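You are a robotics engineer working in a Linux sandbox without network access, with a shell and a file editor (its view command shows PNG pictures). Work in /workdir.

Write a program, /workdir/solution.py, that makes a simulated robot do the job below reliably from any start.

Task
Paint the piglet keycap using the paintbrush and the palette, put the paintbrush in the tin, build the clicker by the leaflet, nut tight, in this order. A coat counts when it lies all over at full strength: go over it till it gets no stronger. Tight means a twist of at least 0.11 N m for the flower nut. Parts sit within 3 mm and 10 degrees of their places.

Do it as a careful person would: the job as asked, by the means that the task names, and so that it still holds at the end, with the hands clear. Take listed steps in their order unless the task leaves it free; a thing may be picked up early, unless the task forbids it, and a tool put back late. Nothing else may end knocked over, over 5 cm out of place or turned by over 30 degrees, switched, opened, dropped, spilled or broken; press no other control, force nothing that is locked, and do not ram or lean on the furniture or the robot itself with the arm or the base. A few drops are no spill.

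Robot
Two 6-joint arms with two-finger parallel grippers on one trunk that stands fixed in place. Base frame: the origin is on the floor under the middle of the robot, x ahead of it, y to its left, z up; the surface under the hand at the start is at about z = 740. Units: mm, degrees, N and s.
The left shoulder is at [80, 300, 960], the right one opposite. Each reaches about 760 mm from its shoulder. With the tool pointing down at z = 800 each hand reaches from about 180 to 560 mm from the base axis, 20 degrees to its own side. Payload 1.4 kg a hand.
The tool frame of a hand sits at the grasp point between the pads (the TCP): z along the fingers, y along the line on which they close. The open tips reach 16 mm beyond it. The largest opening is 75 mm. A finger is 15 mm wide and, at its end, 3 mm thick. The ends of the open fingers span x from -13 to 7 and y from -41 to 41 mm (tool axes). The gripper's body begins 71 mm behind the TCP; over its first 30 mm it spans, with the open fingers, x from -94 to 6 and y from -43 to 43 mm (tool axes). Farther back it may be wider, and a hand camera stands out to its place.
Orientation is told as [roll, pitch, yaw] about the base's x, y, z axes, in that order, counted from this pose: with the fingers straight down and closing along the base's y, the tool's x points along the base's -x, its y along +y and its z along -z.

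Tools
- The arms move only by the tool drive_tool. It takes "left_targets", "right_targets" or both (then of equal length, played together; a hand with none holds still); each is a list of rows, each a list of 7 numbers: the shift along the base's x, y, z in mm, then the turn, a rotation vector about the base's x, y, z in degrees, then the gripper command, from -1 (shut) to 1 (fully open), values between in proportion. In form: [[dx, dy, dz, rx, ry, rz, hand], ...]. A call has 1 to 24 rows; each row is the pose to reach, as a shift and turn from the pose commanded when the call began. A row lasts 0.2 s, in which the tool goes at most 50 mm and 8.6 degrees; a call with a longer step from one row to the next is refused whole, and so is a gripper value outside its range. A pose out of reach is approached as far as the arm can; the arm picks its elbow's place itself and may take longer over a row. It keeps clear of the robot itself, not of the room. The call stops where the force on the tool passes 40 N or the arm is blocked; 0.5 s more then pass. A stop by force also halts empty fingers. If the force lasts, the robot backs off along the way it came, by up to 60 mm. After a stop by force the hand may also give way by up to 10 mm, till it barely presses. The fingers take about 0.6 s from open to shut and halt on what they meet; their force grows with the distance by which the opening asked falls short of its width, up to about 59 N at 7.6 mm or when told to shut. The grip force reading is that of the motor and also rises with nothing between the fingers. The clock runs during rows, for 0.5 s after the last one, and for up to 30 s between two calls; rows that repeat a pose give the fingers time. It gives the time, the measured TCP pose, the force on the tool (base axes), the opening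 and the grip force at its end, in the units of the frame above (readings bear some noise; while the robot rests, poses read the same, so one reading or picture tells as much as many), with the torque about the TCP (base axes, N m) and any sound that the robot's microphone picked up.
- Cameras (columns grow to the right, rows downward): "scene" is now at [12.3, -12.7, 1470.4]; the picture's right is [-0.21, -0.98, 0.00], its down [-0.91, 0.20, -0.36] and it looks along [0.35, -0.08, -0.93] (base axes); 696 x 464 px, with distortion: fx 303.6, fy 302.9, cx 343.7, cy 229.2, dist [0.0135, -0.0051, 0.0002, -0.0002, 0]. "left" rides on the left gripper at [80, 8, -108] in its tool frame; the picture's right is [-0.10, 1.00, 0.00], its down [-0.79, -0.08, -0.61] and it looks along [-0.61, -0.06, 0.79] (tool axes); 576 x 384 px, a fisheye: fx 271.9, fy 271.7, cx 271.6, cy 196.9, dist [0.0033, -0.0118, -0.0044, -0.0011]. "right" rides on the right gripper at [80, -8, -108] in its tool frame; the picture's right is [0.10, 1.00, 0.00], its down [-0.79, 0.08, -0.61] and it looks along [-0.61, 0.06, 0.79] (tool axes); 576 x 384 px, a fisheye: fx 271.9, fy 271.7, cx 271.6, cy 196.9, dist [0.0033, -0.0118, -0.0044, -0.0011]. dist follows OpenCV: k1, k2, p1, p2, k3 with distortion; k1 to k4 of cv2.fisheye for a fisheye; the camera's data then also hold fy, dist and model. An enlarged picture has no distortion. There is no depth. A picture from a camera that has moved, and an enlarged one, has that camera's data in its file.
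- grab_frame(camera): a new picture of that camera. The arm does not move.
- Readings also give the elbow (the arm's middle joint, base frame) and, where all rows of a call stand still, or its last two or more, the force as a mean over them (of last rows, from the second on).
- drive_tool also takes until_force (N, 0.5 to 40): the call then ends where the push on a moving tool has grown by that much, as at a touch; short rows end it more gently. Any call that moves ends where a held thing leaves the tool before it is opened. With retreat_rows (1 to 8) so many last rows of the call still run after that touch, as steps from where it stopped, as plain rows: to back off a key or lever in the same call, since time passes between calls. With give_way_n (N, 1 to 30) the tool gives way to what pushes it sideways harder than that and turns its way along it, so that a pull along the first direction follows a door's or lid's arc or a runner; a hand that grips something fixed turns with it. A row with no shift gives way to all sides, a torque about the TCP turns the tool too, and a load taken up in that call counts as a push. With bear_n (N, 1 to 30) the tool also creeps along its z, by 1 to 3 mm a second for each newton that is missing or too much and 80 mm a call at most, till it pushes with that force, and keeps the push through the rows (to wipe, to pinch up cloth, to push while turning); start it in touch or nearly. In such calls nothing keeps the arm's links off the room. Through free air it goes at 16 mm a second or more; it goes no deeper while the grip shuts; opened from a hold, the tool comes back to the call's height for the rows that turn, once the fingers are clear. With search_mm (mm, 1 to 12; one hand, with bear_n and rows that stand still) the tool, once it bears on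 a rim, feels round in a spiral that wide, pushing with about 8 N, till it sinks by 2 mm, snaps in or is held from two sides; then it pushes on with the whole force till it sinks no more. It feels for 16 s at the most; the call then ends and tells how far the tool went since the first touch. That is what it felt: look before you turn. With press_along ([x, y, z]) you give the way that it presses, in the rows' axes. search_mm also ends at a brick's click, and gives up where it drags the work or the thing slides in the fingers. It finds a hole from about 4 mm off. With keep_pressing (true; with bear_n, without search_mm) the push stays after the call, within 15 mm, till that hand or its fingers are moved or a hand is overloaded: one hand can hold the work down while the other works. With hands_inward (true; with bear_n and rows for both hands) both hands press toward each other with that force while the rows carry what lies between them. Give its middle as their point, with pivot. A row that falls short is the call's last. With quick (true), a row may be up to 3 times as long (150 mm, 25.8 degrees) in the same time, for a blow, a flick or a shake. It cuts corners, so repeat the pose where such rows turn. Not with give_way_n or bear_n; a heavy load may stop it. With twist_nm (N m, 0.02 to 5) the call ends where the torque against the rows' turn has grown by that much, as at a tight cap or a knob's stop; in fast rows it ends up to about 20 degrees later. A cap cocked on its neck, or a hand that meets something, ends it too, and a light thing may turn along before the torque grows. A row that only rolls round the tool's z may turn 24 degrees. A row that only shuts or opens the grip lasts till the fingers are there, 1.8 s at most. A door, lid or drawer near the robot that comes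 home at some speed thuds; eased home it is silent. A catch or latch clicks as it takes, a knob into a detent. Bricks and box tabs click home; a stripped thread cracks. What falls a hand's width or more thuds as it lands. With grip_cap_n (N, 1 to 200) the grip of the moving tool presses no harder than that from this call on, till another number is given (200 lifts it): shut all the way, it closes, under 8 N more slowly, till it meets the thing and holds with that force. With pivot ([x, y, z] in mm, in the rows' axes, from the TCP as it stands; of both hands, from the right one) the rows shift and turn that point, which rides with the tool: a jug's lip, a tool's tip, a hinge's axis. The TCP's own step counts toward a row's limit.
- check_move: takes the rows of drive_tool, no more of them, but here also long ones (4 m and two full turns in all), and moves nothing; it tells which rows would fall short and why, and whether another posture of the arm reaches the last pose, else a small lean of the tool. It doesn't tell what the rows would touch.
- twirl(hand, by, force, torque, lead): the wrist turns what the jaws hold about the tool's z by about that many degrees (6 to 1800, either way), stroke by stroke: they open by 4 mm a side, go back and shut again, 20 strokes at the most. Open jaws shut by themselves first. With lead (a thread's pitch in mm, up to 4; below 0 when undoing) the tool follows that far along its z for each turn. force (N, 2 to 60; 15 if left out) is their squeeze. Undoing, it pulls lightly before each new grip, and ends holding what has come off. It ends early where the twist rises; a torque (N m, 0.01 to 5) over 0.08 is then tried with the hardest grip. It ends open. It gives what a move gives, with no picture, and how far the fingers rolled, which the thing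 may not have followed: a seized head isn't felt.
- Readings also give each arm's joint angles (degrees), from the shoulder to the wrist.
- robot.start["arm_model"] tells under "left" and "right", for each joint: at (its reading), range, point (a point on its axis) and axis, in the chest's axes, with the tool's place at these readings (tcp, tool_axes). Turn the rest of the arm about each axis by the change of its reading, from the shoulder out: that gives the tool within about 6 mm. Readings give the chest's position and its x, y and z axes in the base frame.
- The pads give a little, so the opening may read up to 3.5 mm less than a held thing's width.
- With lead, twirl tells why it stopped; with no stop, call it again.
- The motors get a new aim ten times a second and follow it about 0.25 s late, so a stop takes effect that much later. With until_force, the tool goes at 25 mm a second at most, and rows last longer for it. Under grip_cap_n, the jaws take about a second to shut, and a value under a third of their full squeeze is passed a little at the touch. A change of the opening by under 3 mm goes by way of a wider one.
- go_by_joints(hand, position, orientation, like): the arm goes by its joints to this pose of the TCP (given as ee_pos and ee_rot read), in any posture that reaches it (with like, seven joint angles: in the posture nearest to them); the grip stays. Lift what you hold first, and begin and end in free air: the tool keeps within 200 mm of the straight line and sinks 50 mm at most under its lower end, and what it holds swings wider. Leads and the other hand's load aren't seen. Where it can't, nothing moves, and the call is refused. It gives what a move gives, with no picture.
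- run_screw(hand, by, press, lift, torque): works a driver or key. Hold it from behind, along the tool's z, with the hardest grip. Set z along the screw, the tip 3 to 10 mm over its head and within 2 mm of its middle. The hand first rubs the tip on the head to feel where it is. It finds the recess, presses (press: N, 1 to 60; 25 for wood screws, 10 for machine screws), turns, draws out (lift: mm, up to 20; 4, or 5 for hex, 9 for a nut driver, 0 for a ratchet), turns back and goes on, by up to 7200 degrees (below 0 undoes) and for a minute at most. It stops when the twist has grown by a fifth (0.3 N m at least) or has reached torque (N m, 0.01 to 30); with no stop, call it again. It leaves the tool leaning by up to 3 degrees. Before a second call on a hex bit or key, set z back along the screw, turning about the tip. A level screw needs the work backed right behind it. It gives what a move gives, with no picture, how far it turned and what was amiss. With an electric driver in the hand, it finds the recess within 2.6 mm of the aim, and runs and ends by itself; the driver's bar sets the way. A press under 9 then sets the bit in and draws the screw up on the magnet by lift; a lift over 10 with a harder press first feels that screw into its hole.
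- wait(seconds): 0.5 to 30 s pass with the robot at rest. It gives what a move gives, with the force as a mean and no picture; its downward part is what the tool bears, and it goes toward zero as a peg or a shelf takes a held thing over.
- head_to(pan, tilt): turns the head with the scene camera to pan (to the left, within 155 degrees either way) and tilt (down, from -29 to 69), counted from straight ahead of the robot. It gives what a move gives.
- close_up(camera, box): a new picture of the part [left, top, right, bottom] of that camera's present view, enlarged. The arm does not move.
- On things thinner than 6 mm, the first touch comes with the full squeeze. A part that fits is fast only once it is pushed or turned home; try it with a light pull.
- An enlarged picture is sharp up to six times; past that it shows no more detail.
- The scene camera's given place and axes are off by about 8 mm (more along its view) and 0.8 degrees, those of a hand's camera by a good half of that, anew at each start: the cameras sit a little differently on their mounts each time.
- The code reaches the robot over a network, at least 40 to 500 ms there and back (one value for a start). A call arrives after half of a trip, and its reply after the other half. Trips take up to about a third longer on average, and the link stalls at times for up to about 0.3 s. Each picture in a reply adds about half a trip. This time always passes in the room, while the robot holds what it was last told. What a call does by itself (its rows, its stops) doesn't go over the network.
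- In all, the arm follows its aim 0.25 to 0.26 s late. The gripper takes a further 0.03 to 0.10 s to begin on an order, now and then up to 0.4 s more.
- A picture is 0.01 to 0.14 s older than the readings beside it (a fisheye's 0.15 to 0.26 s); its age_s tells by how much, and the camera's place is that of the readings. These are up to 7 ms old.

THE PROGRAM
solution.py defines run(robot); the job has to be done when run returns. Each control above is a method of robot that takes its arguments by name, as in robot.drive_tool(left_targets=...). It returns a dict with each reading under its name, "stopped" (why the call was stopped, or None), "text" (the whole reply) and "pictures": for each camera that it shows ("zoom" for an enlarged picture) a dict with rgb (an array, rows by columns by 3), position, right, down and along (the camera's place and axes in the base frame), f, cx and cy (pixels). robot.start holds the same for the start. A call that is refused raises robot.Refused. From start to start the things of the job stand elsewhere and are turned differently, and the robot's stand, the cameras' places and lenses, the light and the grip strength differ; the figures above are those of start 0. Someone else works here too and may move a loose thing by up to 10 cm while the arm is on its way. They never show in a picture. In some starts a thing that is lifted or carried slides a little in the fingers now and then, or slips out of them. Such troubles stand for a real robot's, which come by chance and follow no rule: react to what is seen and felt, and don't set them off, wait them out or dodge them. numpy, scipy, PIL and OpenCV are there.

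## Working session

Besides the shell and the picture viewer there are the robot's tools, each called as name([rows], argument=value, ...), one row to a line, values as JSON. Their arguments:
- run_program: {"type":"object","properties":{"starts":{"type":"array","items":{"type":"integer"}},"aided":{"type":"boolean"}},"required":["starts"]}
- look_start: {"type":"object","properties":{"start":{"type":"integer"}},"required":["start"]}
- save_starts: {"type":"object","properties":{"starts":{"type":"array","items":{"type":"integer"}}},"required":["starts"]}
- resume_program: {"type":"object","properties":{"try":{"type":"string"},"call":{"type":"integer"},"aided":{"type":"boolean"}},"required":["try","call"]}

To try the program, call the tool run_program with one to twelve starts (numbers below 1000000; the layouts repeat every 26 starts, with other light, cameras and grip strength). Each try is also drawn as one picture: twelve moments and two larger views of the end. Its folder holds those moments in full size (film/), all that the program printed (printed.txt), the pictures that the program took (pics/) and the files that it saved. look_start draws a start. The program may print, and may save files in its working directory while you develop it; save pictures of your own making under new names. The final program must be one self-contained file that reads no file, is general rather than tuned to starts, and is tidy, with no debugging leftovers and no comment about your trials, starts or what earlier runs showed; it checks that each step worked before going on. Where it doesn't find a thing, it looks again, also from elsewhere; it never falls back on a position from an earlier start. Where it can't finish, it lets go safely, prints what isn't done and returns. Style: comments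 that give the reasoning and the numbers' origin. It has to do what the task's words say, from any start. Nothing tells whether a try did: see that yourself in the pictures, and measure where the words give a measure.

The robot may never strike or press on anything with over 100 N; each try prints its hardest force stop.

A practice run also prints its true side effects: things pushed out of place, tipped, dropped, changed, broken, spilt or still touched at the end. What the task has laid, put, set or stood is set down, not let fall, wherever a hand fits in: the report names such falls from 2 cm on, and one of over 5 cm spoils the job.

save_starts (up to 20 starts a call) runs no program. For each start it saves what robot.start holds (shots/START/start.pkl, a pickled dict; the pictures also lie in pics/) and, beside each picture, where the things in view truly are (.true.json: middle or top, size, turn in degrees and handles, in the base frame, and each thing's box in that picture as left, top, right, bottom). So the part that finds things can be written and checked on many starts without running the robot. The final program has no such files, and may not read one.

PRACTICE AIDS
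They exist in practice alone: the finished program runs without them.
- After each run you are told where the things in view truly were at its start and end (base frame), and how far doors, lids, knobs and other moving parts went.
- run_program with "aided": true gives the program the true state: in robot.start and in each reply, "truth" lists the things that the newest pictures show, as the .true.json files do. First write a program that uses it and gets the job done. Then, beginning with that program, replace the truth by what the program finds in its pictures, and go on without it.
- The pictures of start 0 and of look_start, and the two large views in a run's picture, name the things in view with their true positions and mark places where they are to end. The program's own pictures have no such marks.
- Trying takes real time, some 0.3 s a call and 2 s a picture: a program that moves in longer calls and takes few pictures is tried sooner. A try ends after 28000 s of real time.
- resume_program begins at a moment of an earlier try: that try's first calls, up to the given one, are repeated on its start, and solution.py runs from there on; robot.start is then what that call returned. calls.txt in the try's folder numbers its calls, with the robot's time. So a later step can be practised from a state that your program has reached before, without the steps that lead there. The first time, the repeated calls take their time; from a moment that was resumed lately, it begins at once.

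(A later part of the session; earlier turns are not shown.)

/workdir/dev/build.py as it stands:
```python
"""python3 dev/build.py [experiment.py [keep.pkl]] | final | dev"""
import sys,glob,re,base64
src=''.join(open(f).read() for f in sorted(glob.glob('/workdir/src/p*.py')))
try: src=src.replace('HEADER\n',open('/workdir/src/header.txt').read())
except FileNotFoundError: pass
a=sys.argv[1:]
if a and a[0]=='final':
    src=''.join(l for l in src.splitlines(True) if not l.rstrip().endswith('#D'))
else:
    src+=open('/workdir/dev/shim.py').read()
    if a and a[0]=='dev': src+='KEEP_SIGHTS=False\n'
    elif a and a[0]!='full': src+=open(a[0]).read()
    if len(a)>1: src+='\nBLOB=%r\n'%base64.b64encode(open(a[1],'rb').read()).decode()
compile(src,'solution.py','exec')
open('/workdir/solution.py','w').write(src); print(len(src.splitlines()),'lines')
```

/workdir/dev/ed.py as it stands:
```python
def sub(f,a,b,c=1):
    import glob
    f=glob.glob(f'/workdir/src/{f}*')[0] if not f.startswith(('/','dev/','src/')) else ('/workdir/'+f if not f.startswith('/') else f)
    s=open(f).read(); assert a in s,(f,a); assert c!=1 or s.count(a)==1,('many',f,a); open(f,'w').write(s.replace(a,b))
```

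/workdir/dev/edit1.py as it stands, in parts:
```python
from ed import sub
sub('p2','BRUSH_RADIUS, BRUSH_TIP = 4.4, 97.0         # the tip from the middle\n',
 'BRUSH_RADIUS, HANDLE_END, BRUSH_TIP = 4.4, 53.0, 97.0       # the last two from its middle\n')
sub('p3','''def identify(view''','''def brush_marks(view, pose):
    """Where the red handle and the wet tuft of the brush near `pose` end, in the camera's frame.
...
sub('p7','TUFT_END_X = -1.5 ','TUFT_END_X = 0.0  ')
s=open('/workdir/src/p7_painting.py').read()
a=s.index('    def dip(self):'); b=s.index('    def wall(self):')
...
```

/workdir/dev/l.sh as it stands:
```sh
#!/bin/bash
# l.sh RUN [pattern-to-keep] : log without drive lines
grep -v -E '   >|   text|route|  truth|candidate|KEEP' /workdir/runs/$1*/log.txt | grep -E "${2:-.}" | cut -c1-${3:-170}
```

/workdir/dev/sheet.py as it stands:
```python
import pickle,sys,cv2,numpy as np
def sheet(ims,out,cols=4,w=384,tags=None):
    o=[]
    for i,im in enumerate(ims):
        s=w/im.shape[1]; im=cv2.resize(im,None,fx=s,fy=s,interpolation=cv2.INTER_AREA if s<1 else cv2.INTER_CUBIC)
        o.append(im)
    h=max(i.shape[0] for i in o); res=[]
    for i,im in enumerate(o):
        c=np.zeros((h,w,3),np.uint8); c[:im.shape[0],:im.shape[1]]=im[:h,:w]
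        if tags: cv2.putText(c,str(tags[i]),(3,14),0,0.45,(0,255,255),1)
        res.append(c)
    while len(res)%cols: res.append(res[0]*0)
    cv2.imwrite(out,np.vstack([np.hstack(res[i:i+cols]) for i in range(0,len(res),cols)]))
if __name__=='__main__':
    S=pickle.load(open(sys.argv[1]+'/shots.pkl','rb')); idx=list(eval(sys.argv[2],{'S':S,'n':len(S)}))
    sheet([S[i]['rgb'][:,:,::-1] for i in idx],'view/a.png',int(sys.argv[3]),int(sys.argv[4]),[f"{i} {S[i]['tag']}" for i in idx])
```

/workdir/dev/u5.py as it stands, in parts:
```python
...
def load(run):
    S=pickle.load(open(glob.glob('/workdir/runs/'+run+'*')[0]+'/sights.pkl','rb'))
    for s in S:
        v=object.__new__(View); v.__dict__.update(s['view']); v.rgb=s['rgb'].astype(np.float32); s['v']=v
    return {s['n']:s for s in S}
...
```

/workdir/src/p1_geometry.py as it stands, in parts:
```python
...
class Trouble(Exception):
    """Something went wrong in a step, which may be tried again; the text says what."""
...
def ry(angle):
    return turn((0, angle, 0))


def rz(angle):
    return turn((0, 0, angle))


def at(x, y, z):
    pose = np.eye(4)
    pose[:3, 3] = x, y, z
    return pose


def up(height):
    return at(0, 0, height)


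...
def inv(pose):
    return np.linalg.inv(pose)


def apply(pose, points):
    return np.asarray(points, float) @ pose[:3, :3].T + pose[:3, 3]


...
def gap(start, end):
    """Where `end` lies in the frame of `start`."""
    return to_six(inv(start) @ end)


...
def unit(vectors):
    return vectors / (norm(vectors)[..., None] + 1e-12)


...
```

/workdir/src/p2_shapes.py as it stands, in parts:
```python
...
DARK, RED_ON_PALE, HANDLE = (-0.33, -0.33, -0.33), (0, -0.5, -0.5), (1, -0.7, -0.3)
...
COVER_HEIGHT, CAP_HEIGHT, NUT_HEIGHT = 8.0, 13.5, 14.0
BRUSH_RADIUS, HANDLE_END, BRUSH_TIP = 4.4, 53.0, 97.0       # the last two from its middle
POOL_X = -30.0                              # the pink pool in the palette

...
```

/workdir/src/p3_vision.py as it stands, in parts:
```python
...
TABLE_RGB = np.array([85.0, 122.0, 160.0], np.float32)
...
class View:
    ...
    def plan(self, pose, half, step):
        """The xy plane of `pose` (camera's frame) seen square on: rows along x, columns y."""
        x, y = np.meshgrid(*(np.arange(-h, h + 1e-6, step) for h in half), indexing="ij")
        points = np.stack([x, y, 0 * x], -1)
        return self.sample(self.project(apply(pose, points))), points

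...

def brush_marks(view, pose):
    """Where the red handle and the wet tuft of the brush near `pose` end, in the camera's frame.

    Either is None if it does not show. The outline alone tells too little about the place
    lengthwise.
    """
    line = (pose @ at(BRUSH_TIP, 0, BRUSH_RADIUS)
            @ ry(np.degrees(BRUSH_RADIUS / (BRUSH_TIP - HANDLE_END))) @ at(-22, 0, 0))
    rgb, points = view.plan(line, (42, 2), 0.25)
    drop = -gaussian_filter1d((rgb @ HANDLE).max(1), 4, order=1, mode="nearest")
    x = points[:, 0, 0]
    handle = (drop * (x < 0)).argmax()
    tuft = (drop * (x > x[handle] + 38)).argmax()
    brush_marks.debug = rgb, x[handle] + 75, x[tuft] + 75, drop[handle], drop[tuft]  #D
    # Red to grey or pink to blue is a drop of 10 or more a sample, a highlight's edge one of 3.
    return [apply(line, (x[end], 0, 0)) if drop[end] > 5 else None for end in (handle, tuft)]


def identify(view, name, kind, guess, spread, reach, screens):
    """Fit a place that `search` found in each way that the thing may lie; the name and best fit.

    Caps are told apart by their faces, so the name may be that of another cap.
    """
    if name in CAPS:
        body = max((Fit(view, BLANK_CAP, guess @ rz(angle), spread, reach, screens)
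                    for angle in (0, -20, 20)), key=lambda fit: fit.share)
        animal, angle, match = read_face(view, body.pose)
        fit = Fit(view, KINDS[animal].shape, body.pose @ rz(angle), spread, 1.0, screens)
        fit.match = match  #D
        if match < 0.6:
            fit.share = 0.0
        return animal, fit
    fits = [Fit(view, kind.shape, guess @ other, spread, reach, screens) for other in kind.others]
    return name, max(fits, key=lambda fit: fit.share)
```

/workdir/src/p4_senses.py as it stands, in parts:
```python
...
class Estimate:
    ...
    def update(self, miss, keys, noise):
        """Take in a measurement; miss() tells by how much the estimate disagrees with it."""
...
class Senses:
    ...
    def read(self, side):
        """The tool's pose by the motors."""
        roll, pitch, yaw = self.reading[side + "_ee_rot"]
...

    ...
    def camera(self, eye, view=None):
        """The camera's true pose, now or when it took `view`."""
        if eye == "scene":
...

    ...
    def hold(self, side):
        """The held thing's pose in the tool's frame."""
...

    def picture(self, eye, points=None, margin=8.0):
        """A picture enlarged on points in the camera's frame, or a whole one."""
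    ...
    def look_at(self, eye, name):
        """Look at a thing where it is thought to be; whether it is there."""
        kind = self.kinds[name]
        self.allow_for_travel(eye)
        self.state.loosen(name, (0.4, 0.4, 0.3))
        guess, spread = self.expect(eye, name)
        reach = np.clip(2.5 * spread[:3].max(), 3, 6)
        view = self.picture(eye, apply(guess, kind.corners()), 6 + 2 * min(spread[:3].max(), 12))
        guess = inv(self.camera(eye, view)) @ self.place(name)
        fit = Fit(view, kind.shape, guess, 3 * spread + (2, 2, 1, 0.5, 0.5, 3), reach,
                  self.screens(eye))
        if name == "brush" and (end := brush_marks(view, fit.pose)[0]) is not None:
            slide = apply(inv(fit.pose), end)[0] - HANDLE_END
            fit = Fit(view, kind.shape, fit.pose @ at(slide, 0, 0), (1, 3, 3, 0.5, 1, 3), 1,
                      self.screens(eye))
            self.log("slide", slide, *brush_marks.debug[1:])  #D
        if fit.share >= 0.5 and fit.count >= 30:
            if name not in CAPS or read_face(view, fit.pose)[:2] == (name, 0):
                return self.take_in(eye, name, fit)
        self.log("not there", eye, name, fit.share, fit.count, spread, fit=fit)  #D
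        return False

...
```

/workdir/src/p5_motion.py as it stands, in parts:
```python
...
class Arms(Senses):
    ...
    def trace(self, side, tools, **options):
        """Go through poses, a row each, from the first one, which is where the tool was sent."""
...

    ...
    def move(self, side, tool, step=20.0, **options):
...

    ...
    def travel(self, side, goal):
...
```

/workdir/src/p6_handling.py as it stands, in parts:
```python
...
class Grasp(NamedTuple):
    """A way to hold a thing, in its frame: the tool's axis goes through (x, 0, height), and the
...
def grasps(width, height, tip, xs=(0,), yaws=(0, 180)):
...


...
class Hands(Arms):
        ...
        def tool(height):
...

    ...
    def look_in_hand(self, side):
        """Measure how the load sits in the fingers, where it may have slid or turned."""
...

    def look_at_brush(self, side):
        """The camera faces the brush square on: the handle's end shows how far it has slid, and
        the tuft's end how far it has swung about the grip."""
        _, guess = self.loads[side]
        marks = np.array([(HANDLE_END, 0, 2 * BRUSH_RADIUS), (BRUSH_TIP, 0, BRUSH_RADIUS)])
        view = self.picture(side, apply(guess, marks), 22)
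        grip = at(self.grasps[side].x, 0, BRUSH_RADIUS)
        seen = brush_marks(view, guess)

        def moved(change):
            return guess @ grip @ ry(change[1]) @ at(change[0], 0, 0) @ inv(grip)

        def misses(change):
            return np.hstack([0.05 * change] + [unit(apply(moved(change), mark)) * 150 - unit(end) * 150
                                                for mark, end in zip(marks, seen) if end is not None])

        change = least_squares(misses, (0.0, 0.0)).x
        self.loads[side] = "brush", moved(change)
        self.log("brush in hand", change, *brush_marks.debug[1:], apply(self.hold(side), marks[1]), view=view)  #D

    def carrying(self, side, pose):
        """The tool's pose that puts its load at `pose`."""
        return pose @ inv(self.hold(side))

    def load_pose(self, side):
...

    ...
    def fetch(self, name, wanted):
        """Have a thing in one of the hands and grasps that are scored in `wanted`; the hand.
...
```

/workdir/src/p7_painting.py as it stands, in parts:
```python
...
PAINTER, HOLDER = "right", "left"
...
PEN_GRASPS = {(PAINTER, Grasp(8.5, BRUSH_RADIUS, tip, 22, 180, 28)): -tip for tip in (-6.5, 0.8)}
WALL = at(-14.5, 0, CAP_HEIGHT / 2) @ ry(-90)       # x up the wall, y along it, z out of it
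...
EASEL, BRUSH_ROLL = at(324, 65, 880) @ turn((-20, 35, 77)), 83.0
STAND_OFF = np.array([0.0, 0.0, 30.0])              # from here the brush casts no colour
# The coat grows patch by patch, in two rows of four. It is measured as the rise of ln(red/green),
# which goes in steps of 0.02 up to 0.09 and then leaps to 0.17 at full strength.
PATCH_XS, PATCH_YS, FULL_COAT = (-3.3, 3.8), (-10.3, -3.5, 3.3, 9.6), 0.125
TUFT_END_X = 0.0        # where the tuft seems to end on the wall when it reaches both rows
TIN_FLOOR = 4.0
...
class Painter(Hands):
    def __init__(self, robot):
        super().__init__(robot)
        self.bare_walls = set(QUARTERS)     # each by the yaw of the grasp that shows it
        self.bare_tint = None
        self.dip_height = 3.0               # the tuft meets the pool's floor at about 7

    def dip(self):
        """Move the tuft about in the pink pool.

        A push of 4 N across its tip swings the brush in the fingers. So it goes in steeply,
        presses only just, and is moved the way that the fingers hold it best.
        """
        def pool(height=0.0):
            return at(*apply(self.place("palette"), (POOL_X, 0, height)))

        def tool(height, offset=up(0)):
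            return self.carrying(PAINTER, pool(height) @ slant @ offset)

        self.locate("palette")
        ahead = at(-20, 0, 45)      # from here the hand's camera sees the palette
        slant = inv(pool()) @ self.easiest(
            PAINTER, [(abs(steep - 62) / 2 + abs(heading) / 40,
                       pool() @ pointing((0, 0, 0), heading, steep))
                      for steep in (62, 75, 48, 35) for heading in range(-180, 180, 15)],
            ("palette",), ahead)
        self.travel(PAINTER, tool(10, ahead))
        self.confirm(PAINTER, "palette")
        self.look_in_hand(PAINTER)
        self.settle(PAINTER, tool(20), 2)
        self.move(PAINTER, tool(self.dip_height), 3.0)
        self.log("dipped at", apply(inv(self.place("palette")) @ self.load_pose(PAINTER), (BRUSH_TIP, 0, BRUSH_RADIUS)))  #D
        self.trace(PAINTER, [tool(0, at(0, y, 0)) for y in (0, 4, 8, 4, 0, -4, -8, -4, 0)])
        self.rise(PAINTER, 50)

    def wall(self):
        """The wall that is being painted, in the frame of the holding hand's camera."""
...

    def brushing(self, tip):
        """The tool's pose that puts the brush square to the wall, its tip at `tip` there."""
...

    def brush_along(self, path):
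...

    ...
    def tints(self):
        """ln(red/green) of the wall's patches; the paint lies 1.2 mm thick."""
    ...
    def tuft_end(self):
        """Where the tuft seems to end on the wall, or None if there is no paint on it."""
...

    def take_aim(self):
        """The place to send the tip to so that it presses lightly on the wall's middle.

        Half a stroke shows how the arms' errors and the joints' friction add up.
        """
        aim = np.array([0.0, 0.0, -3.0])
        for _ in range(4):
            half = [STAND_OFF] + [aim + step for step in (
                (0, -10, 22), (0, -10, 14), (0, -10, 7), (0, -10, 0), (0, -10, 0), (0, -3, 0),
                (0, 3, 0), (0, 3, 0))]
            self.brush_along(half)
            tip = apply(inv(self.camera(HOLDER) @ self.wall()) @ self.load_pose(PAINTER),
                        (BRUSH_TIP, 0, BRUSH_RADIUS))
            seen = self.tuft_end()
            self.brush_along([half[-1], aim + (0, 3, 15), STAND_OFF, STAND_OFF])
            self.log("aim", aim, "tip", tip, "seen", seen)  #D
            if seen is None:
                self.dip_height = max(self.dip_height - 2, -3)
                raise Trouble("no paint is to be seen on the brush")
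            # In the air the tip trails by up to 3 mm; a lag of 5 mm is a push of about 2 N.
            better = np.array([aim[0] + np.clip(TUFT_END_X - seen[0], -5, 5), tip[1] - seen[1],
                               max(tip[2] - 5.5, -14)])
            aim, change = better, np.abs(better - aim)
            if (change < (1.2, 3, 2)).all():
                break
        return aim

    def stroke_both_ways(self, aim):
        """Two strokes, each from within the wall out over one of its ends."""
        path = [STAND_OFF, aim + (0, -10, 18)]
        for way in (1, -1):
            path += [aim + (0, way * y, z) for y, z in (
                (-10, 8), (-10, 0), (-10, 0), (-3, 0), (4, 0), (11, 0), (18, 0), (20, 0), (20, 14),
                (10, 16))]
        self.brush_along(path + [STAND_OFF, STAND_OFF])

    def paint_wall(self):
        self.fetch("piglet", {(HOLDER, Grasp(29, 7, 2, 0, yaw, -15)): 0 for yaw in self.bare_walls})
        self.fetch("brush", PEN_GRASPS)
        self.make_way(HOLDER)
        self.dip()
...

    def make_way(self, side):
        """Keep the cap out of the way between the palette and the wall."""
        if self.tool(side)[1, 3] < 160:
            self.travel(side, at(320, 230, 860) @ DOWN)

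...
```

View /workdir/view/a.png

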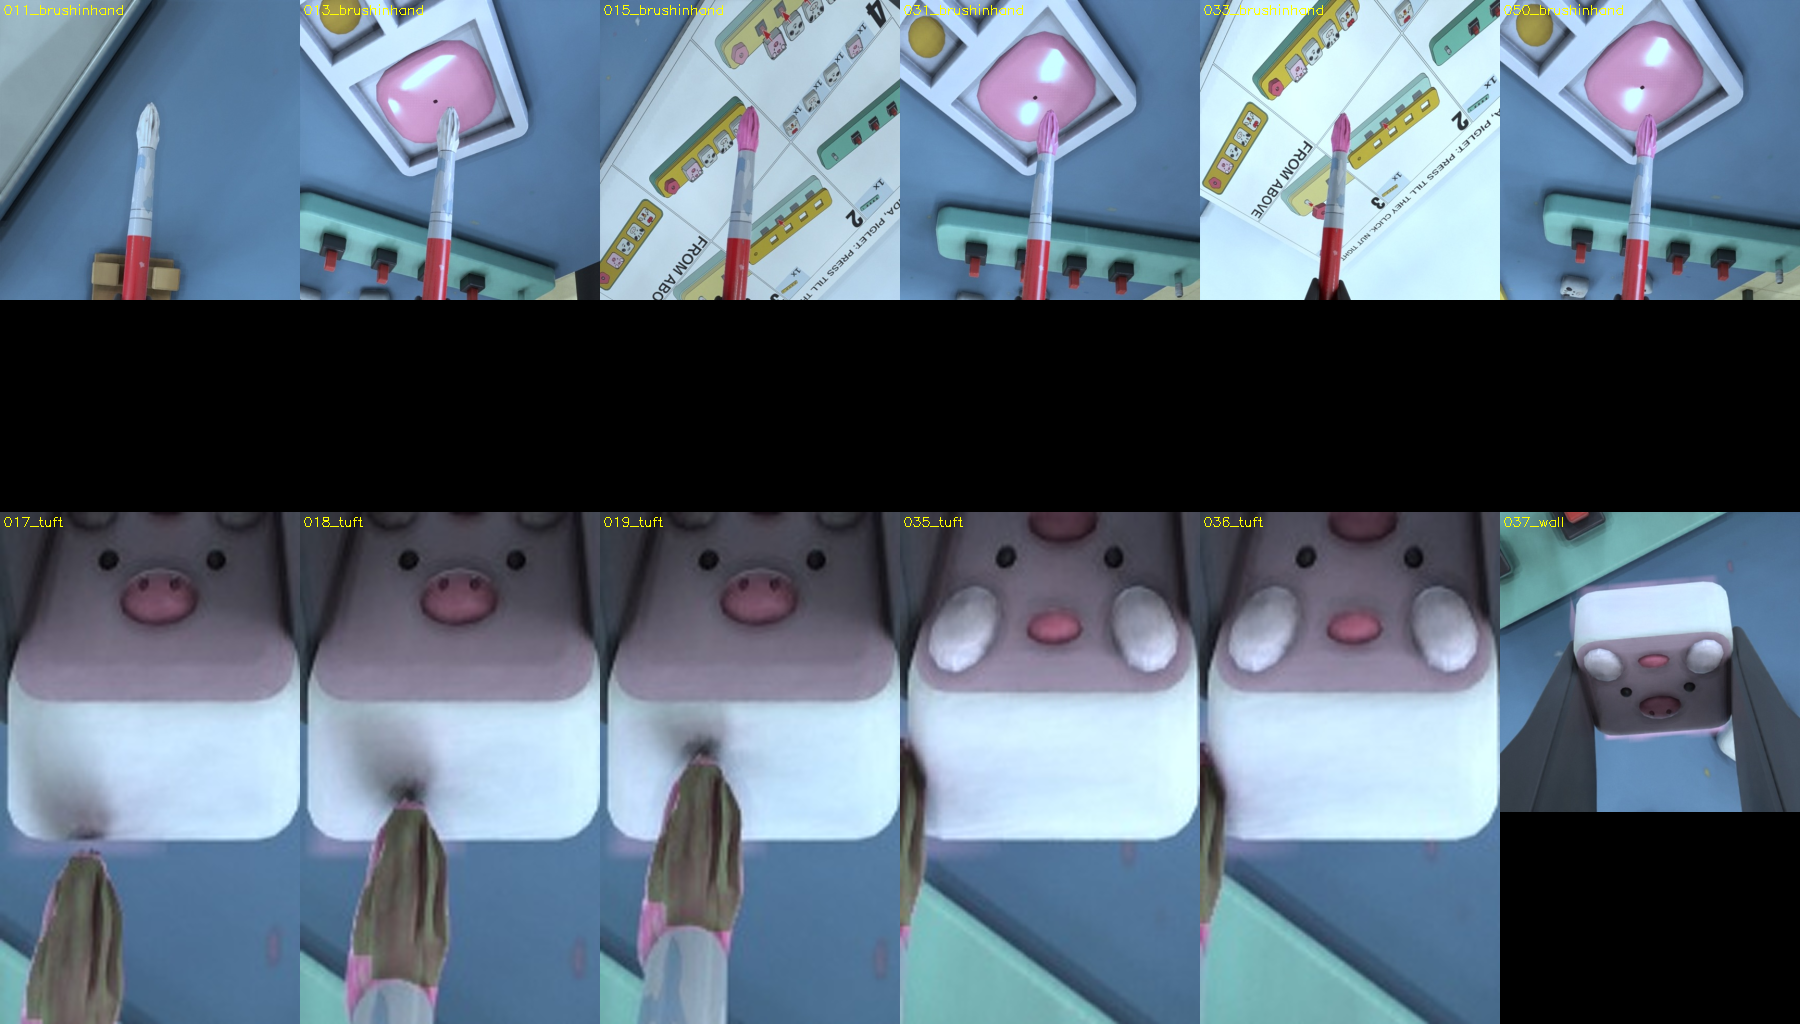

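```bash
cd /workdir/dev; cat v.py | head -30; cat > u10.py <<'E'
from v import *
S=pickle.load(open('/workdir/runs/039_start25/sights.pkl','rb'))
def mk(s):
    v=object.__new__(View); v.__dict__.update(s['view']); v.rgb=s['rgb'].astype(np.float32); return v
g=None
for s in S:
    if s['a'][0]=='brush in hand':
        v=mk(s)
        if g is None: g=s['loads']['right'][1]
        line=g@at(83,0,BRUSH_RADIUS+3)@ry(2.5)@at(-8,0,0)
        rgb,p=v.plan(line,(42,2),.25); x=p[:,0,0]+75
        d=gaussian_filter1d(np.median(rgb@HANDLE,1),3,order=1,mode='nearest')
        def pk(d):
            i=d.argmax(); return round(x[i]+.25*(d[i-1]-d[i+1])/(2*(d[i-1]-2*d[i]+d[i+1])),2),round(float(d[i]),1)
        h=pk(-d*(x<75)); print(s['n'],h,pk(d*(x>h[0]+24)*(x<h[0]+44)))
    if s['a'][0]=='wall':
        v=mk(s); yaw=90 if s['n']<30 else 270
        rgb,points=v.plan(s['loads']['left'][1]@rz(yaw)@WALL@up(1.2),(7,14),.2)
        rgb=rgb*v.table/TABLE_RGB; t=np.log((rgb[...,0]+1)/(rgb[...,1]+1))
        T=np.array([[t[(np.abs(points[..., :2] - (x, y)) < 1).all(-1)].mean() for y in PATCH_YS] for x in PATCH_XS])
        if 'T0' not in globals(): T0=T; print(np.round(1000*T0))
        print(s['n'],*np.round(1000*(T-T0)).astype(int),np.median(rgb.reshape(-1,3),0)); ims=globals().get('ims',[])+[np.clip(rgb[::-1,:,::-1],0,255).astype(np.uint8)]
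from sheet import sheet
sheet(ims,'/workdir/view/a.png',5,300)
E
python3 u10.py
```

```text
import sys,glob,pickle,time,os
sys.path.insert(0,'/workdir/dev')
from sheet import sheet
for f in sorted(glob.glob('/workdir/src/p*.py')): exec(compile(open(f).read(),f,'exec'))
np.set_printoptions(precision=2,suppress=True,linewidth=200)
TN={'base':'clicker base','cover':'clicker cover','nut':'flower nut','brush':'paintbrush','tin':'tin','palette':'palette','leaflet':'leaflet',**{a:a+' keycap' for a in CAPS}}
def tpose(truth,n):
    t=truth[TN[n]]; T=on_table(*t['centre'][:2],t['yaw']+(90 if n in('brush','leaflet') else 0))
    return T@at(-96,0,0) if n=='leaflet' else T
def draw(fit,sc=1):
    v=fit.view; im=cv2.resize(np.clip(v.rgb,0,255).astype(np.uint8)[:,:,::-1],None,fx=sc,fy=sc,interpolation=cv2.INTER_CUBIC)
    if hasattr(fit,'debug'):
        P,E,m=fit.debug
        for u,r in zip(v.project(apply(fit.pose,P)),m):
            cv2.circle(im,(int(((u[0]+.5)*sc-.5)*16),int(((u[1]+.5)*sc-.5)*16)),14,(0,255,0) if abs(r)<1 else (255,0,255),-1,cv2.LINE_AA,4)
    return im
def fitdims(V,mk,d,free,spread,its=5,reach=1.0):
    d=dict(d)
    for it in range(its):
        A=np.eye(len(free))*.3;B=np.zeros(len(free)); sh=mk(d); alt=[mk({**d,k:d[k]+.02}) for k in free]; out=[]
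        for v in V:
            f=Fit(v[0],sh,v[1],spread,reach,v[2] if len(v)>2 else ()); out.append(f)
            if not hasattr(f,'debug'): continue
            v[1]=f.pose; P,E,m=f.debug; allp=sh.points(); idx=[np.abs(allp-p).sum(1).argmin() for p in P]
            dr=sh.directions[np.array(idx)//12]; u=v[0].project(apply(f.pose,P)); al=unit(v[0].project(apply(f.pose,P+.05*dr))-u); n=np.c_[-al[:,1],al[:,0]]
            r,J=f.misses(P,n,E); K=np.array([(f.misses(a.points()[idx],n,E)[0]-r)/.02 if len(a.points())==len(allp) else 0*r for a in alt]).T
            s=max(.3,1.5*np.median(abs(r))); w=1/(s*s+r*r)*min(1,30/len(r))
            JJ=J.T@(J*w[:,None])+np.diag(1/np.square(spread)); JK=J.T@(K*w[:,None])
            A+=K.T@(K*w[:,None])-JK.T@np.linalg.solve(JJ,JK); B+=K.T@(w*r)-JK.T@np.linalg.solve(JJ,J.T@(w*r))
        for k,x in zip(free,-np.linalg.solve(A,B)): d[k]+=float(np.clip(x,-1.5,1.5))
11 (np.float64(53.02), 17.4) (np.float64(82.35), 0.9)
13 (np.float64(53.05), 16.3) (np.float64(96.81), 7.6)
15 (np.float64(53.09), 15.0) (np.float64(82.98), 9.9)
[[ 4.  3.  4.  5.]
 [10. 10. 12. 11.]]
16 [0 0 0 0] [0 0 0 0] [218.64 217.32 219.94]
20 [43 42 -2 -2] [ 88 179  65  56] [218.79 206.53 218.34]
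21 [60 57 57 52] [195 180  78  70] [205.88 189.34 202.41]
22 [ 76 158 166 146] [193 178 156 126] [236.79 207.03 231.02]
23 [166 161 167 150] [194 180 158 131] [212.11 183.33 205.58]
24 [165 163 168 150] [193 181 158 129] [222.68 192.9  215.81]
31 (np.float64(53.1), 17.3) (np.float64(82.96), 8.8)
33 (np.float64(53.11), 15.4) (np.float64(83.1), 9.8)
37 [41 57 41 38] [41 37 23  0] [208.61 199.55 207.19]
38 [ 73 170 168  54] [42 52 39  2] [212.12 195.57 208.78]
39 [157 169 170  69] [71 66 53 37] [220.7  198.54 217.3 ]
40 [157 170 168 155] [156 147 135  51] [235.12 203.87 228.65]
41 [157 171 167 154] [154 144 138  63] [229.75 199.8  223.73]
42 [158 170 169 155] [158 146 134 126] [218.57 188.68 211.77]
43 [156 168 167 153] [155 144 136 126] [229.05 198.41 222.96]
50 (np.float64(53.17), 17.0) (np.float64(83.0), 8.8)
53 (np.float64(53.17), 16.4) (np.float64(83.01), 8.8)
56 (np.float64(53.15), 16.3) (np.float64(83.03), 8.7)
59 (np.float64(53.16), 16.4) (np.float64(83.03), 8.8)
62 (np.float64(53.16), 16.4) (np.float64(83.03), 8.8)
65 (np.float64(53.16), 16.7) (np.float64(83.04), 8.9)
```

View /workdir/view/a.png

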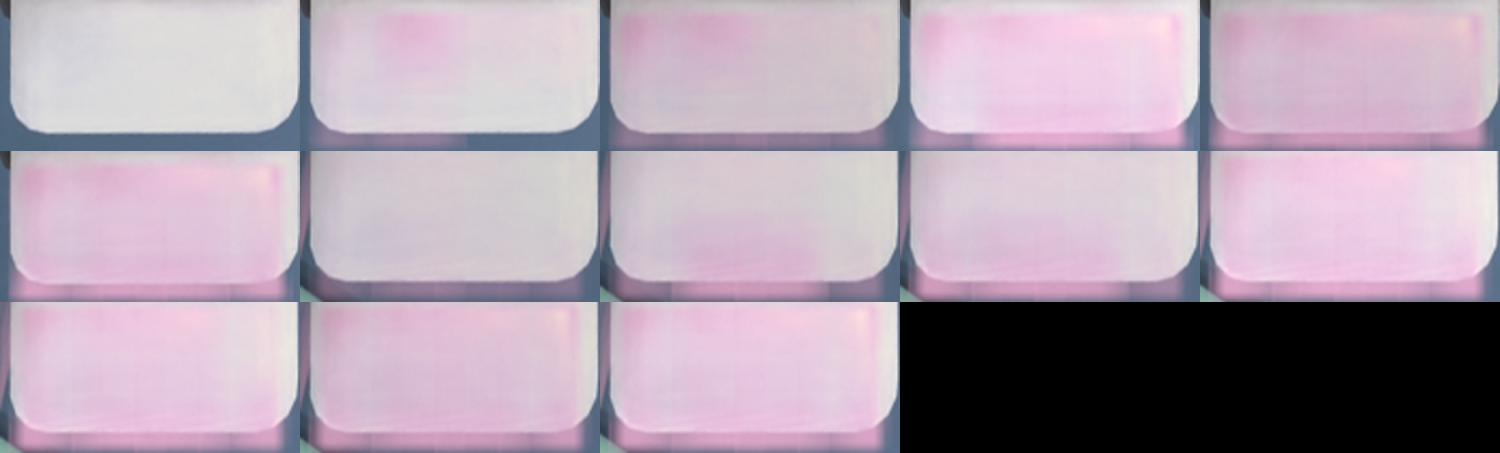

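```bash
cd /workdir/dev; cat > edit2.py <<'E'
from ed import sub
sub('p2','BRUSH_RADIUS, HANDLE_END, BRUSH_TIP = 4.4, 53.0, 97.0       # the last two from its middle\n',
 '''BRUSH_RADIUS, BRUSH_TIP = 4.4, 97.0         # the tip from the middle
FERRULE = np.array([(53.0, 0, 8.7), (83.0, 0, 7.4)])        # the top of its two ends
''')
s=open('/workdir/src/p3_vision.py').read()
a=s.index('def brush_marks'); b=s.index('def identify')
s=s[:a]+'''def ferrule_ends(view, pose):
    """Where the grey ferrule of the brush near `pose` meets the red handle and the wet tuft.

    Each is a point in the camera's frame, or None if it does not show. The brush's outline
    alone tells too little of its place lengthwise.
    """
    line = pose @ at(*FERRULE[0]) @ ry(2.5)
    rgb, points = view.plan(line, (44, 2), 0.2)
    rise = gaussian_filter1d(np.median(rgb @ HANDLE, 1), 4, order=1, mode="nearest")
    x = points[:, 0, 0]
    handle = (-rise * (np.abs(x) < 22)).argmax()
    tuft = (rise * (np.abs(x - x[handle] - 33) < 7)).argmax()
    ferrule_ends.debug = x[handle], x[tuft], rise[handle], rise[tuft]  #D
    # These edges rise by 6 to 14 a sample; a dry tuft's rises by 1.
    return [apply(line, (x[end], 0, 0)) if abs(rise[end]) > 3 else None for end in (handle, tuft)]


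'''+s[b:]
open('/workdir/src/p3_vision.py','w').write(s)
sub('p4','(end := brush_marks(view, fit.pose)[0])','(end := ferrule_ends(view, fit.pose)[0])')
sub('p4','[0] - HANDLE_END','[0] - FERRULE[0, 0]')
sub('p4','brush_marks.debug[1:]','ferrule_ends.debug')
s=open('/workdir/src/p6_handling.py').read()
a=s.index('    def look_at_brush'); b=s.index('    def carrying')
s=s[:a]+'''    def look_at_brush(self, side):
        """The camera faces the brush square on: the ferrule's near end shows how far it has
        slid, and the far end how far it has swung about the grip."""
        def moved(change):
            return guess @ grip @ ry(change[1]) @ at(change[0], 0, 0) @ inv(grip)

        def misses(change):
            """In mm at the brush; what the picture does not show stays as it was."""
            marks = apply(moved(change), FERRULE)
            return np.hstack([0.05 * change] + [np.cross(mark, unit(end))
                                                for mark, end in zip(marks, ends) if end is not None])

        guess, grip = self.loads[side][1], at(self.grasps[side].x, 0, BRUSH_RADIUS)
        view = self.picture(side, apply(guess, FERRULE), 22)
        ends = ferrule_ends(view, guess)
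        self.loads[side] = "brush", moved(least_squares(misses, (0.0, 0.0)).x)
        self.log("brush in hand", gap(guess, self.loads[side][1])[[0, 4]], *ferrule_ends.debug, apply(self.hold(side), (97, 0, 4.4)), view=view)  #D

'''+s[b:]
open('/workdir/src/p6_handling.py','w').write(s)
sub('p7','''# which goes in steps of 0.02 up to 0.09 and then leaps to 0.17 at full strength.
PATCH_XS, PATCH_YS, FULL_COAT = (-3.3, 3.8), (-10.3, -3.5, 3.3, 9.6), 0.125
TUFT_END_X = 0.0  ''','''# which goes in small steps up to 0.08 and then leaps to about 0.16 at full strength.
PATCH_XS, PATCH_YS, FULL_COAT = (-3.3, 3.8), (-10.3, -3.5, 3.3, 9.6), 0.11
TUFT_END_X = -1.5 ''')
sub('p7','''        self.bare_tint = None
''','''        self.bare_tint = None
        self.aim_point = np.array([0.0, 0.0, -3.0])     # where the tip is sent to on the wall
''')
s=open('/workdir/src/p7_painting.py').read()
a=s.index('    def take_aim'); b=s.index('    def make_way')
s=s[:a]+'''    def take_aim(self):
        """Find where to send the tip so that it presses lightly on the wall's middle.

        Half a stroke shows how the errors of both arms add up.
        """
        for _ in range(5):
            aim = self.aim_point
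            half = [STAND_OFF] + [aim + step for step in (
                (0, -4, 22), (0, -4, 14), (0, -4, 7), (0, -4, 0), (0, -4, 0), (0, 2, 0),
                (0, 7, 0), (0, 7, 0))]
            self.brush_along(half)
            tip = apply(inv(self.camera(HOLDER) @ self.wall()) @ self.load_pose(PAINTER),
                        (BRUSH_TIP, 0, BRUSH_RADIUS))
            seen = self.tuft_end()
            self.brush_along([half[-1], aim + (0, 5, 15), STAND_OFF, STAND_OFF])
            self.log("aim", aim, "tip", tip, "seen", seen)  #D
            if seen is None:
                self.dip_height = max(self.dip_height - 2, -3)
                raise Trouble("no paint is to be seen on the brush")
            # In the air the tip trails by up to 3 mm; a lag of 5 mm is a push of about 2 N.
            self.aim_point = np.array([aim[0] + np.clip(TUFT_END_X - seen[0], -7, 7),
                                       tip[1] - seen[1], max(tip[2] - 5.5, -16)])
            if (np.abs(self.aim_point - aim) < (1.5, 3, 2)).all():
                break

    def stroke_both_ways(self, aim):
        """Two strokes, each from within the wall out over one of its ends."""
        path = [STAND_OFF, aim + (0, -7, 18)]
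        for way in (1, -1):
            path += [aim + (0, way * y, z) for y, z in (
                (-7, 8), (-7, 0), (-7, 0), (0, 0), (7, 0), (14, 0), (20, 0), (22, 0), (21, 14),
                (9, 16))]
        self.brush_along(path + [STAND_OFF, STAND_OFF])

    def coat_wall(self):
        """Go over the wall till the coat gets no stronger; whether it is then full all over."""
        aim, strongest, idle = self.aim_point.copy(), np.zeros((2, 4)), 0
        while idle < 3:
            for _ in range(2):
                self.stroke_both_ways(aim)
            coat = self.tints() - self.bare_tint
            gain, strongest = (coat - strongest).max(), np.maximum(strongest, coat)
            idle = 0 if gain > 0.012 else idle + 1
            # Full patches differ by a quarter with the sheen; the others have half at most.
            full = coat > 0.65 * max(np.median(coat), 0.12)
            self.log("coat", aim, *np.round(1000 * coat).astype(int), idle)  #D
            if full.all() and np.median(coat) > FULL_COAT and gain < 0.025:
                return True
            # Lean toward the row that lags.
            lower, upper = np.minimum(coat, FULL_COAT).mean(1)
            if abs(lower - upper) > 0.012:
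                aim[0] = np.clip(aim[0] + 1.5 * np.sign(lower - upper), *self.aim_point[0] + (-4, 4))
            if idle:
                aim[2] -= 1.5
        return False

    def paint_wall(self):
        self.fetch("piglet", {(HOLDER, Grasp(29, 7, 2, 0, yaw, -15)): 0 for yaw in self.bare_walls})
        self.fetch("brush", PEN_GRASPS)
        self.make_way(HOLDER)
        self.dip()
        yaw = self.grasps[HOLDER].yaw
        self.travel(HOLDER, self.carrying(HOLDER, EASEL @ rz(-yaw)))
        self.look_in_hand(HOLDER)
        self.travel(PAINTER, self.brushing(2 * STAND_OFF))
        self.look_in_hand(PAINTER)
        self.move(PAINTER, self.brushing(STAND_OFF), 8.0)
        if self.bare_tint is None:
            self.bare_tint = self.tints()
        self.take_aim()
        full = self.coat_wall()
        self.brush_along([STAND_OFF * share for share in (1, 1.5, 2, 2.5, 2.5)])
        if not full:
            self.dip_height = max(self.dip_height - 1, -3)
            raise Trouble("the coat has stopped short of full strength")
        self.bare_walls.remove(yaw)

'''+s[b:]
s=s.replace('''        self.trace(PAINTER, [tool(0, at(0, y, 0)) for y in (0, 4, 8, 4, 0, -4, -8, -4, 0)])
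''','''        self.trace(PAINTER, [tool(0)] + [tool(2.5, at(0, y, 0)) for y in (0, 4, 7, 0, -4, -7, 0)])
''').replace('*self.aim_point[0] + (-4, 4))','self.aim_point[0] - 4,\n                                 self.aim_point[0] + 4)')
open('/workdir/src/p7_painting.py','w').write(s)
E
python3 edit2.py; cd ..; python3 dev/build.py full
```

```text
2212 lines
```

run_program(starts=[25], aided=true)

```text
start 25: the program ran to its end; ended at 1378 s after 634 calls; force stops 0; side effects: none; picture: runs/040_start25/film.png
truly, at the start (base frame, mm): paintbrush middle [385.0, -336.0, 762.0], turned 28.0 degrees; piglet keycap middle [383.0, 106.0, 747.0], turned -23.0 degrees; palette middle [410.0, -93.0, 745.0], turned -26.0 degrees; tin top [267.0, -255.0, 744.0], turned -94.0 degrees; clicker base middle [306.0, 28.0, 759.0], turned -169.0 degrees; clicker cover middle [473.0, 226.0, 744.0], turned -80.0 degrees; flower nut middle [343.0, 368.0, 747.0], turned -42.0 degrees; hen keycap middle [350.0, 240.0, 747.0], turned 10.0 degrees; cow keycap middle [361.0, 183.0, 747.0], turned -88.0 degrees; panda keycap middle [299.0, 140.0, 747.0], turned 128.0 degrees; brush rest middle [387.0, -340.0, 752.0], turned -62.0 degrees; tin middle [267.0, -255.0, 749.0], turned -94.0 degrees; first switch stem middle [383.0, 42.0, 774.0], slid to -0.0 (shut 0.0, open 3.0); second switch stem middle [345.0, 35.0, 774.0], slid to -0.0 (shut 0.0, open 3.0); third switch stem middle [308.0, 28.0, 774.0], slid to -0.0 (shut 0.0, open 3.0); fourth switch stem middle [271.0, 21.0, 774.0], slid to -0.0 (shut 0.0, open 3.0)
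truly, at the end (base frame, mm): paintbrush middle [264.0, -256.0, 749.0], turned -3.0 degrees; piglet keycap middle [328.0, 304.0, 747.0], turned -135.0 degrees; palette middle [410.0, -93.0, 745.0], turned -26.0 degrees; tin top [263.0, -254.0, 744.0], turned -94.0 degrees; clicker base middle [311.0, 60.0, 759.0], turned 72.0 degrees; clicker cover middle [311.0, 60.0, 762.0], turned 72.0 degrees; flower nut middle [338.0, 141.0, 774.0], turned -93.0 degrees; hen keycap middle [350.0, 240.0, 747.0], turned 10.0 degrees; cow keycap middle [361.0, 183.0, 747.0], turned -88.0 degrees; panda keycap middle [244.0, 143.0, 747.0], turned 107.0 degrees; brush rest middle [387.0, -340.0, 752.0], turned -62.0 degrees; tin middle [263.0, -254.0, 749.0], turned -94.0 degrees
truly, parts that move: first switch stem slides from 0 (shut) to 3 (open) mm: -0 at the start, -0 to -0 on the way, -0 at the end; second switch stem slides from 0 (shut) to 3 (open) mm: -0 at the start, -0 to -0 on the way, -0 at the end; third switch stem slides from 0 (shut) to 3 (open) mm: -0 at the start, -0 to -0 on the way, -0 at the end; fourth switch stem slides from 0 (shut) to 3 (open) mm: -0 at the start, -0 to -0 on the way, -0 at the end
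tighten the nut: the nut is not on its stud
tighten the nut: the base has been moved
tighten the nut: the base has been moved
tighten the nut: the nut is not on its stud
tighten the nut: the base has been moved
tighten the nut: the nut is not on its stud
Not done: tighten the nut; click the hen on; click the cow on; click the panda on; click the piglet on; take the hands away
```

```bash
cd /workdir; grep KEEP runs/040*/log.txt | tr '\n' ' '; dev/l.sh 040 'STEP|TROUBLE|aim|dipped|coat|relay|site|in tin|hover|height|part |nut plan|stroke|not there|END' 150 | head -120
```

```text
[14 4] KEEP 17 call 14 [32 36] KEEP 16 call 32 [54 59] KEEP 15 call 54 [141 253] KEEP 14 call 141 [215 448] KEEP 13 call 215 [279 608] KEEP 12 call 279 [344 772] KEEP 11 call 344 [355 792] KEEP 10 call 355 [365 803] KEEP 9 call 365 [383 837] KEEP 8 call 383 [409 876] KEEP 7 call 409 [431 907] KEEP 6 call 431 [0 0] STEP look over the table 
[14 4] STEP calibrate the left arm 
[32 36] STEP calibrate the right arm 
[54 59] STEP paint the piglet's first wall 
[54 59] relay piglet -0.96 11.15 [380. 120. 740.   0.   0. -90.] ('left', Grasp(width=29, height=7, tip=2, x=0, yaw=90, lean=0)) 
[98 127] dipped at [-30.26   0.23   6.62] 
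[110 151] aim [ 0.  0. -3.] tip [1.76 2.16 2.73] seen [-7.5  3. ] 
[113 154] aim [ 6.   -0.84 -2.77] tip [8.01 0.7  2.8 ] seen [-1.25  1.75] 
[116 165] coat [ 5.75 -1.05 -2.7 ] [46 61 79 43] [52 67 87 48] 0 
[119 176] coat [ 5.75 -1.05 -2.7 ] [ 45  79 178  59] [ 51  85 176  64] 0 
[122 186] coat [ 5.75 -1.05 -2.7 ] [ 45 170 175 159] [ 70 186 176 151] 0 
[125 197] coat [ 5.75 -1.05 -2.7 ] [ 61 171 177 159] [ 88 187 176 151] 0 
[128 208] coat [ 5.75 -1.05 -2.7 ] [ 61 171 177 159] [ 89 188 176 152] 1 
[131 219] coat [ 5.75 -1.05 -4.2 ] [ 61 171 176 159] [197 187 176 151] 0 
[134 229] coat [ 4.25 -1.05 -4.2 ] [ 78 169 177 159] [199 187 176 151] 0 
[137 240] coat [ 4.25 -1.05 -4.2 ] [172 171 178 159] [199 188 177 153] 0 
[140 251] coat [ 4.25 -1.05 -4.2 ] [170 169 176 157] [196 187 175 150] 1 
[141 253] STEP paint the piglet's second wall 
[141 253] relay piglet -inf 0 [380. 120. 740.   0.   0. 150.] ('left', Grasp(width=29, height=7, tip=2, x=0, yaw=90, lean=-15)) 
[167 303] dipped at [-30.22   0.39   7.17] 
[178 325] aim [ 5.75 -1.05 -2.7 ] tip [5.47 1.18 2.79] seen [-4.25  2.75] 
[181 328] aim [ 8.5  -1.57 -2.71] tip [ 6.75 -0.27  2.6 ] seen [-2.75  1.25] 
[184 339] coat [ 9.75 -1.52 -2.9 ] [45 62 62 44] [45 61 46 45] 0 
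[187 350] coat [ 9.75 -1.52 -2.9 ] [ 61 176 173  59] [59 74 77 59] 0 
[190 361] coat [11.25 -1.52 -2.9 ] [ 60 176 175  75] [ 59 161 155  74] 0 
[193 371] coat [11.25 -1.52 -2.9 ] [ 60 176 176 164] [ 77 161 153 144] 0 
[196 382] coat [11.25 -1.52 -2.9 ] [ 59 178 176 163] [ 76 162 156 146] 1 
[199 393] coat [11.25 -1.52 -4.4 ] [ 58 177 175 163] [167 161 154 144] 0 
[202 404] coat [ 9.75 -1.52 -4.4 ] [ 59 177 175 163] [165 161 153 143] 1 
[205 414] coat [ 8.25 -1.52 -5.9 ] [ 74 177 177 165] [165 161 155 143] 0 
[208 425] coat [ 8.25 -1.52 -5.9 ] [ 73 178 176 164] [165 162 155 144] 1 
[211 436] coat [ 8.25 -1.52 -7.4 ] [161 177 176 163] [165 161 154 144] 0 
[214 446] coat [ 8.25 -1.52 -7.4 ] [163 178 177 163] [167 162 157 144] 1 
[215 448] STEP paint the piglet's third wall 
[215 448] relay piglet -inf 0 [380. 120. 740.   0.   0.   0.] ('left', Grasp(width=29, height=7, tip=2, x=0, yaw=270, lean=-15)) 
[240 494] dipped at [-29.78   1.35   6.72] 
[251 517] aim [ 9.75 -1.52 -2.9 ] tip [12.47  0.67  2.64] seen [3.  1.5] 
[254 521] aim [ 5.25 -0.83 -2.86] tip [7.38 1.12 2.81] seen [-2.25  2.  ] 
[257 531] coat [ 6.   -0.88 -2.69] [44 62 63 45] [52 87 88 50] 0 
[260 542] coat [ 4.5  -0.88 -2.69] [ 45  79 181  76] [ 51 195 177  84] 0 
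[263 553] coat [ 4.5  -0.88 -2.69] [ 60 174 182 165] [ 71 195 178 156] 0 
[266 563] coat [ 4.5  -0.88 -2.69] [ 59 173 181 165] [ 89 195 177 158] 0 
[269 574] coat [ 4.5  -0.88 -2.69] [ 60 174 181 165] [ 90 196 177 157] 1 
[272 585] coat [ 4.5  -0.88 -4.19] [ 75 173 182 163] [201 195 177 157] 0 
[275 596] coat [ 4.5  -0.88 -4.19] [168 175 182 165] [202 195 177 157] 0 
[278 606] coat [ 4.5  -0.88 -4.19] [168 175 184 165] [205 197 178 158] 1 
[279 608] STEP paint the piglet's fourth wall 
[279 608] relay piglet -inf 0 [380. 120. 740.   0.   0.  60.] ('left', Grasp(width=29, height=7, tip=2, x=0, yaw=0, lean=-15)) 
[305 658] dipped at [-30.58   0.4    6.57] 
[316 681] aim [ 6.   -0.88 -2.69] tip [ 6.68 -0.98  5.69] seen [-4.75  4.5 ] 
[319 685] aim [ 9.25 -5.48  0.19] tip [ 9.17 -5.23  5.74] seen [-1.75  0.25] 
[322 696] coat [ 9.5  -5.48  0.24] [48 81 64 60] [53 69 67 49] 0 
[325 706] coat [ 9.5  -5.48  0.24] [ 47 177 178  61] [ 70 186 167  67] 0 
[328 717] coat [ 9.5  -5.48  0.24] [ 65 177 179 170] [ 70 187 167  83] 0 
[331 728] coat [ 9.5  -5.48  0.24] [ 65 177 178 168] [ 90 189 167 154] 0 
[334 738] coat [ 9.5  -5.48  0.24] [ 81 176 178 170] [198 190 168 155] 0 
[337 749] coat [ 9.5  -5.48  0.24] [ 82 177 180 169] [198 188 167 154] 1 
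[340 760] coat [ 9.5  -5.48 -1.26] [179 177 179 170] [198 189 169 155] 0 
[343 771] coat [ 9.5  -5.48 -1.26] [180 178 178 170] [196 187 168 154] 1 
[344 772] STEP put the brush in the tin 
[355 792] in tin 172 #142
[355 792] STEP lay the piglet down 
[362 803] not there left piglet 0.47 90 [2.47 2.52 1.08 0.33 0.33 3.03] #144
[365 803] STEP make room to build 
[365 803] site -inf 8.75 [340.  40. 740.   0.   0.  60.] 
[383 837] STEP put the cover on 
[404 870] hover cover [-0.49 -0.26 43.3   0.04  0.07  0.11] 
[406 873] height [-0.6   0.21 18.63  1.46  0.17  0.06] 
[409 876] part left cover 0.78 246 [-0.19  0.1   0.54  0.08  0.05  0.15] #160
[409 876] STEP put the nut on 
[426 902] hover nut [ -0.26  -0.27  40.9    0.01  -0.11 -59.85] 
[428 904] height [ -0.28  -0.47  32.24  -0.05  -0.52 -59.49] 
[431 907] part left nut 0.94 98 [ 0.03  0.24 -0.58 -0.2   0.11 12.53] #168
[431 907] STEP tighten the nut 
[431 907] nut plan left 52.91 -107.09 (48, 12, 6, -85, 0, -30) 
[443 931] part left nut 0.90 94 [-0.56 -0.26  2.6   0.35 -0.52 12.42] #172
[448 944] stroke 0 0.07 31.96 
[450 949] part left nut 0.76 79 [  0.63  -0.02   0.06  -0.09   0.15 -14.63] #173
[454 959] stroke 1 0.07 32.12 
[456 964] part left nut 0.84 87 [ 0.15 -0.21 -0.62  0.06  0.05 53.79] #174
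[460 974] stroke 2 0.08 31.53 
[462 979] part left nut 0.72 75 [  0.53  -0.03  -0.6    0.11  -0.26 -13.53] #175
[466 989] stroke 3 0.02 31.48 
[468 994] part left nut 0.69 72 [-1.07  0.24 -0.92 -0.05  0.52 53.35] #176
[472 1004] stroke 4 0.07 30.38 
[474 1009] part left nut 0.73 76 [-0.14 -0.43 -0.21  0.05 -0.04 56.81] #177
[478 1019] stroke 5 0.07 30.04 
[480 1024] part left nut 0.82 85 [ 0.42  0.14 -0.11 -0.19 -0.18 56.69] #178
[484 1034] stroke 6 0.06 29.97 
[486 1039] part left nut 0.77 80 [-0.34  0.03 -0.74  0.02  0.16 56.73] #179
[490 1050] stroke 7 0.05 29.55 
[492 1055] part left nut 0.72 75 [-0.41 -0.22 -0.99  0.02  0.18 -9.77] #180
[496 1065] stroke 8 0.02 28.78 
[498 1070] part left nut 0.67 70 [  0.16   0.1   -0.16  -0.01   0.02 -15.35] #181
[502 1080] stroke 9 0.06 28.54 
[504 1085] part left nut 0.71 74 [ 0.02  0.08 -0.61 -0.2  -0.06 58.9 ] #182
[508 1096] stroke 10 0.06 27.93 
[510 1100] part left nut 0.79 82 [-0.32  0.31 -0.47  0.01  0.22 57.12] #183
[514 1111] stroke 11 0.05 27.58 
[516 1116] part left nut 0.81 84 [-0.29  0.16 -0.34 -0.07  0.05 61.44] #184
[520 1126] stroke 12 0.05 27.09 
[522 1131] part left nut 0.78 81 [ -0.02  -0.2   -0.8   -0.08  -0.14 -15.28] #185
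[526 1143] stroke 13 0.08 26.69 
[528 1148] part left nut 0.79 82 [-0.08 -0.25 -0.35  0.24  0.04 13.88] #186
[532 1158] stroke 14 -0.08 26.29 
[534 1163] part left nut 0.90 86 [ 0.29  3.79  0.28 -0.08  0.32 72.04] #187
[538 1176] stroke 15 -0.02 26.51 
[540 1181] part left nut 0.16 15 [ 2.17 -1.   -1.05 -1.07 -0.93 35.83] #188
[540 1181] TROUBLE tighten the nut the nut is not on its stud 
[543 1187] STEP tighten the nut 
[543 1187] nut plan left 52.85 -107.15 (48, 12, 6, -85, 0, -30) 
[547 1194] not there right base 0.07 31 [0.76 0.64 0.47 0.15 0.12 0.39] #189
[549 1194] TROUBLE tighten the nut the base has been moved 
[549 1194] STEP tighten the nut 
[549 1194] nut plan right 124.23 -35.77 (48, 12, 6, -85, 0, -30) 
[564 1227] not there right base 0.50 228 [2.55 1.63 1.9  0.23 0.41 0.48] #194
[566 1227] TROUBLE tighten the nut the base has been moved 
[568 1232] STEP tighten the nut 
[568 1232] nut plan left 53.01 -106.99 (48, 12, 6, -85, 0, -30) 
[582 1259] part left nut 0.88 92 [ -0.85   0.11  -3.24   0.16  -0.   -19.98] #200
```

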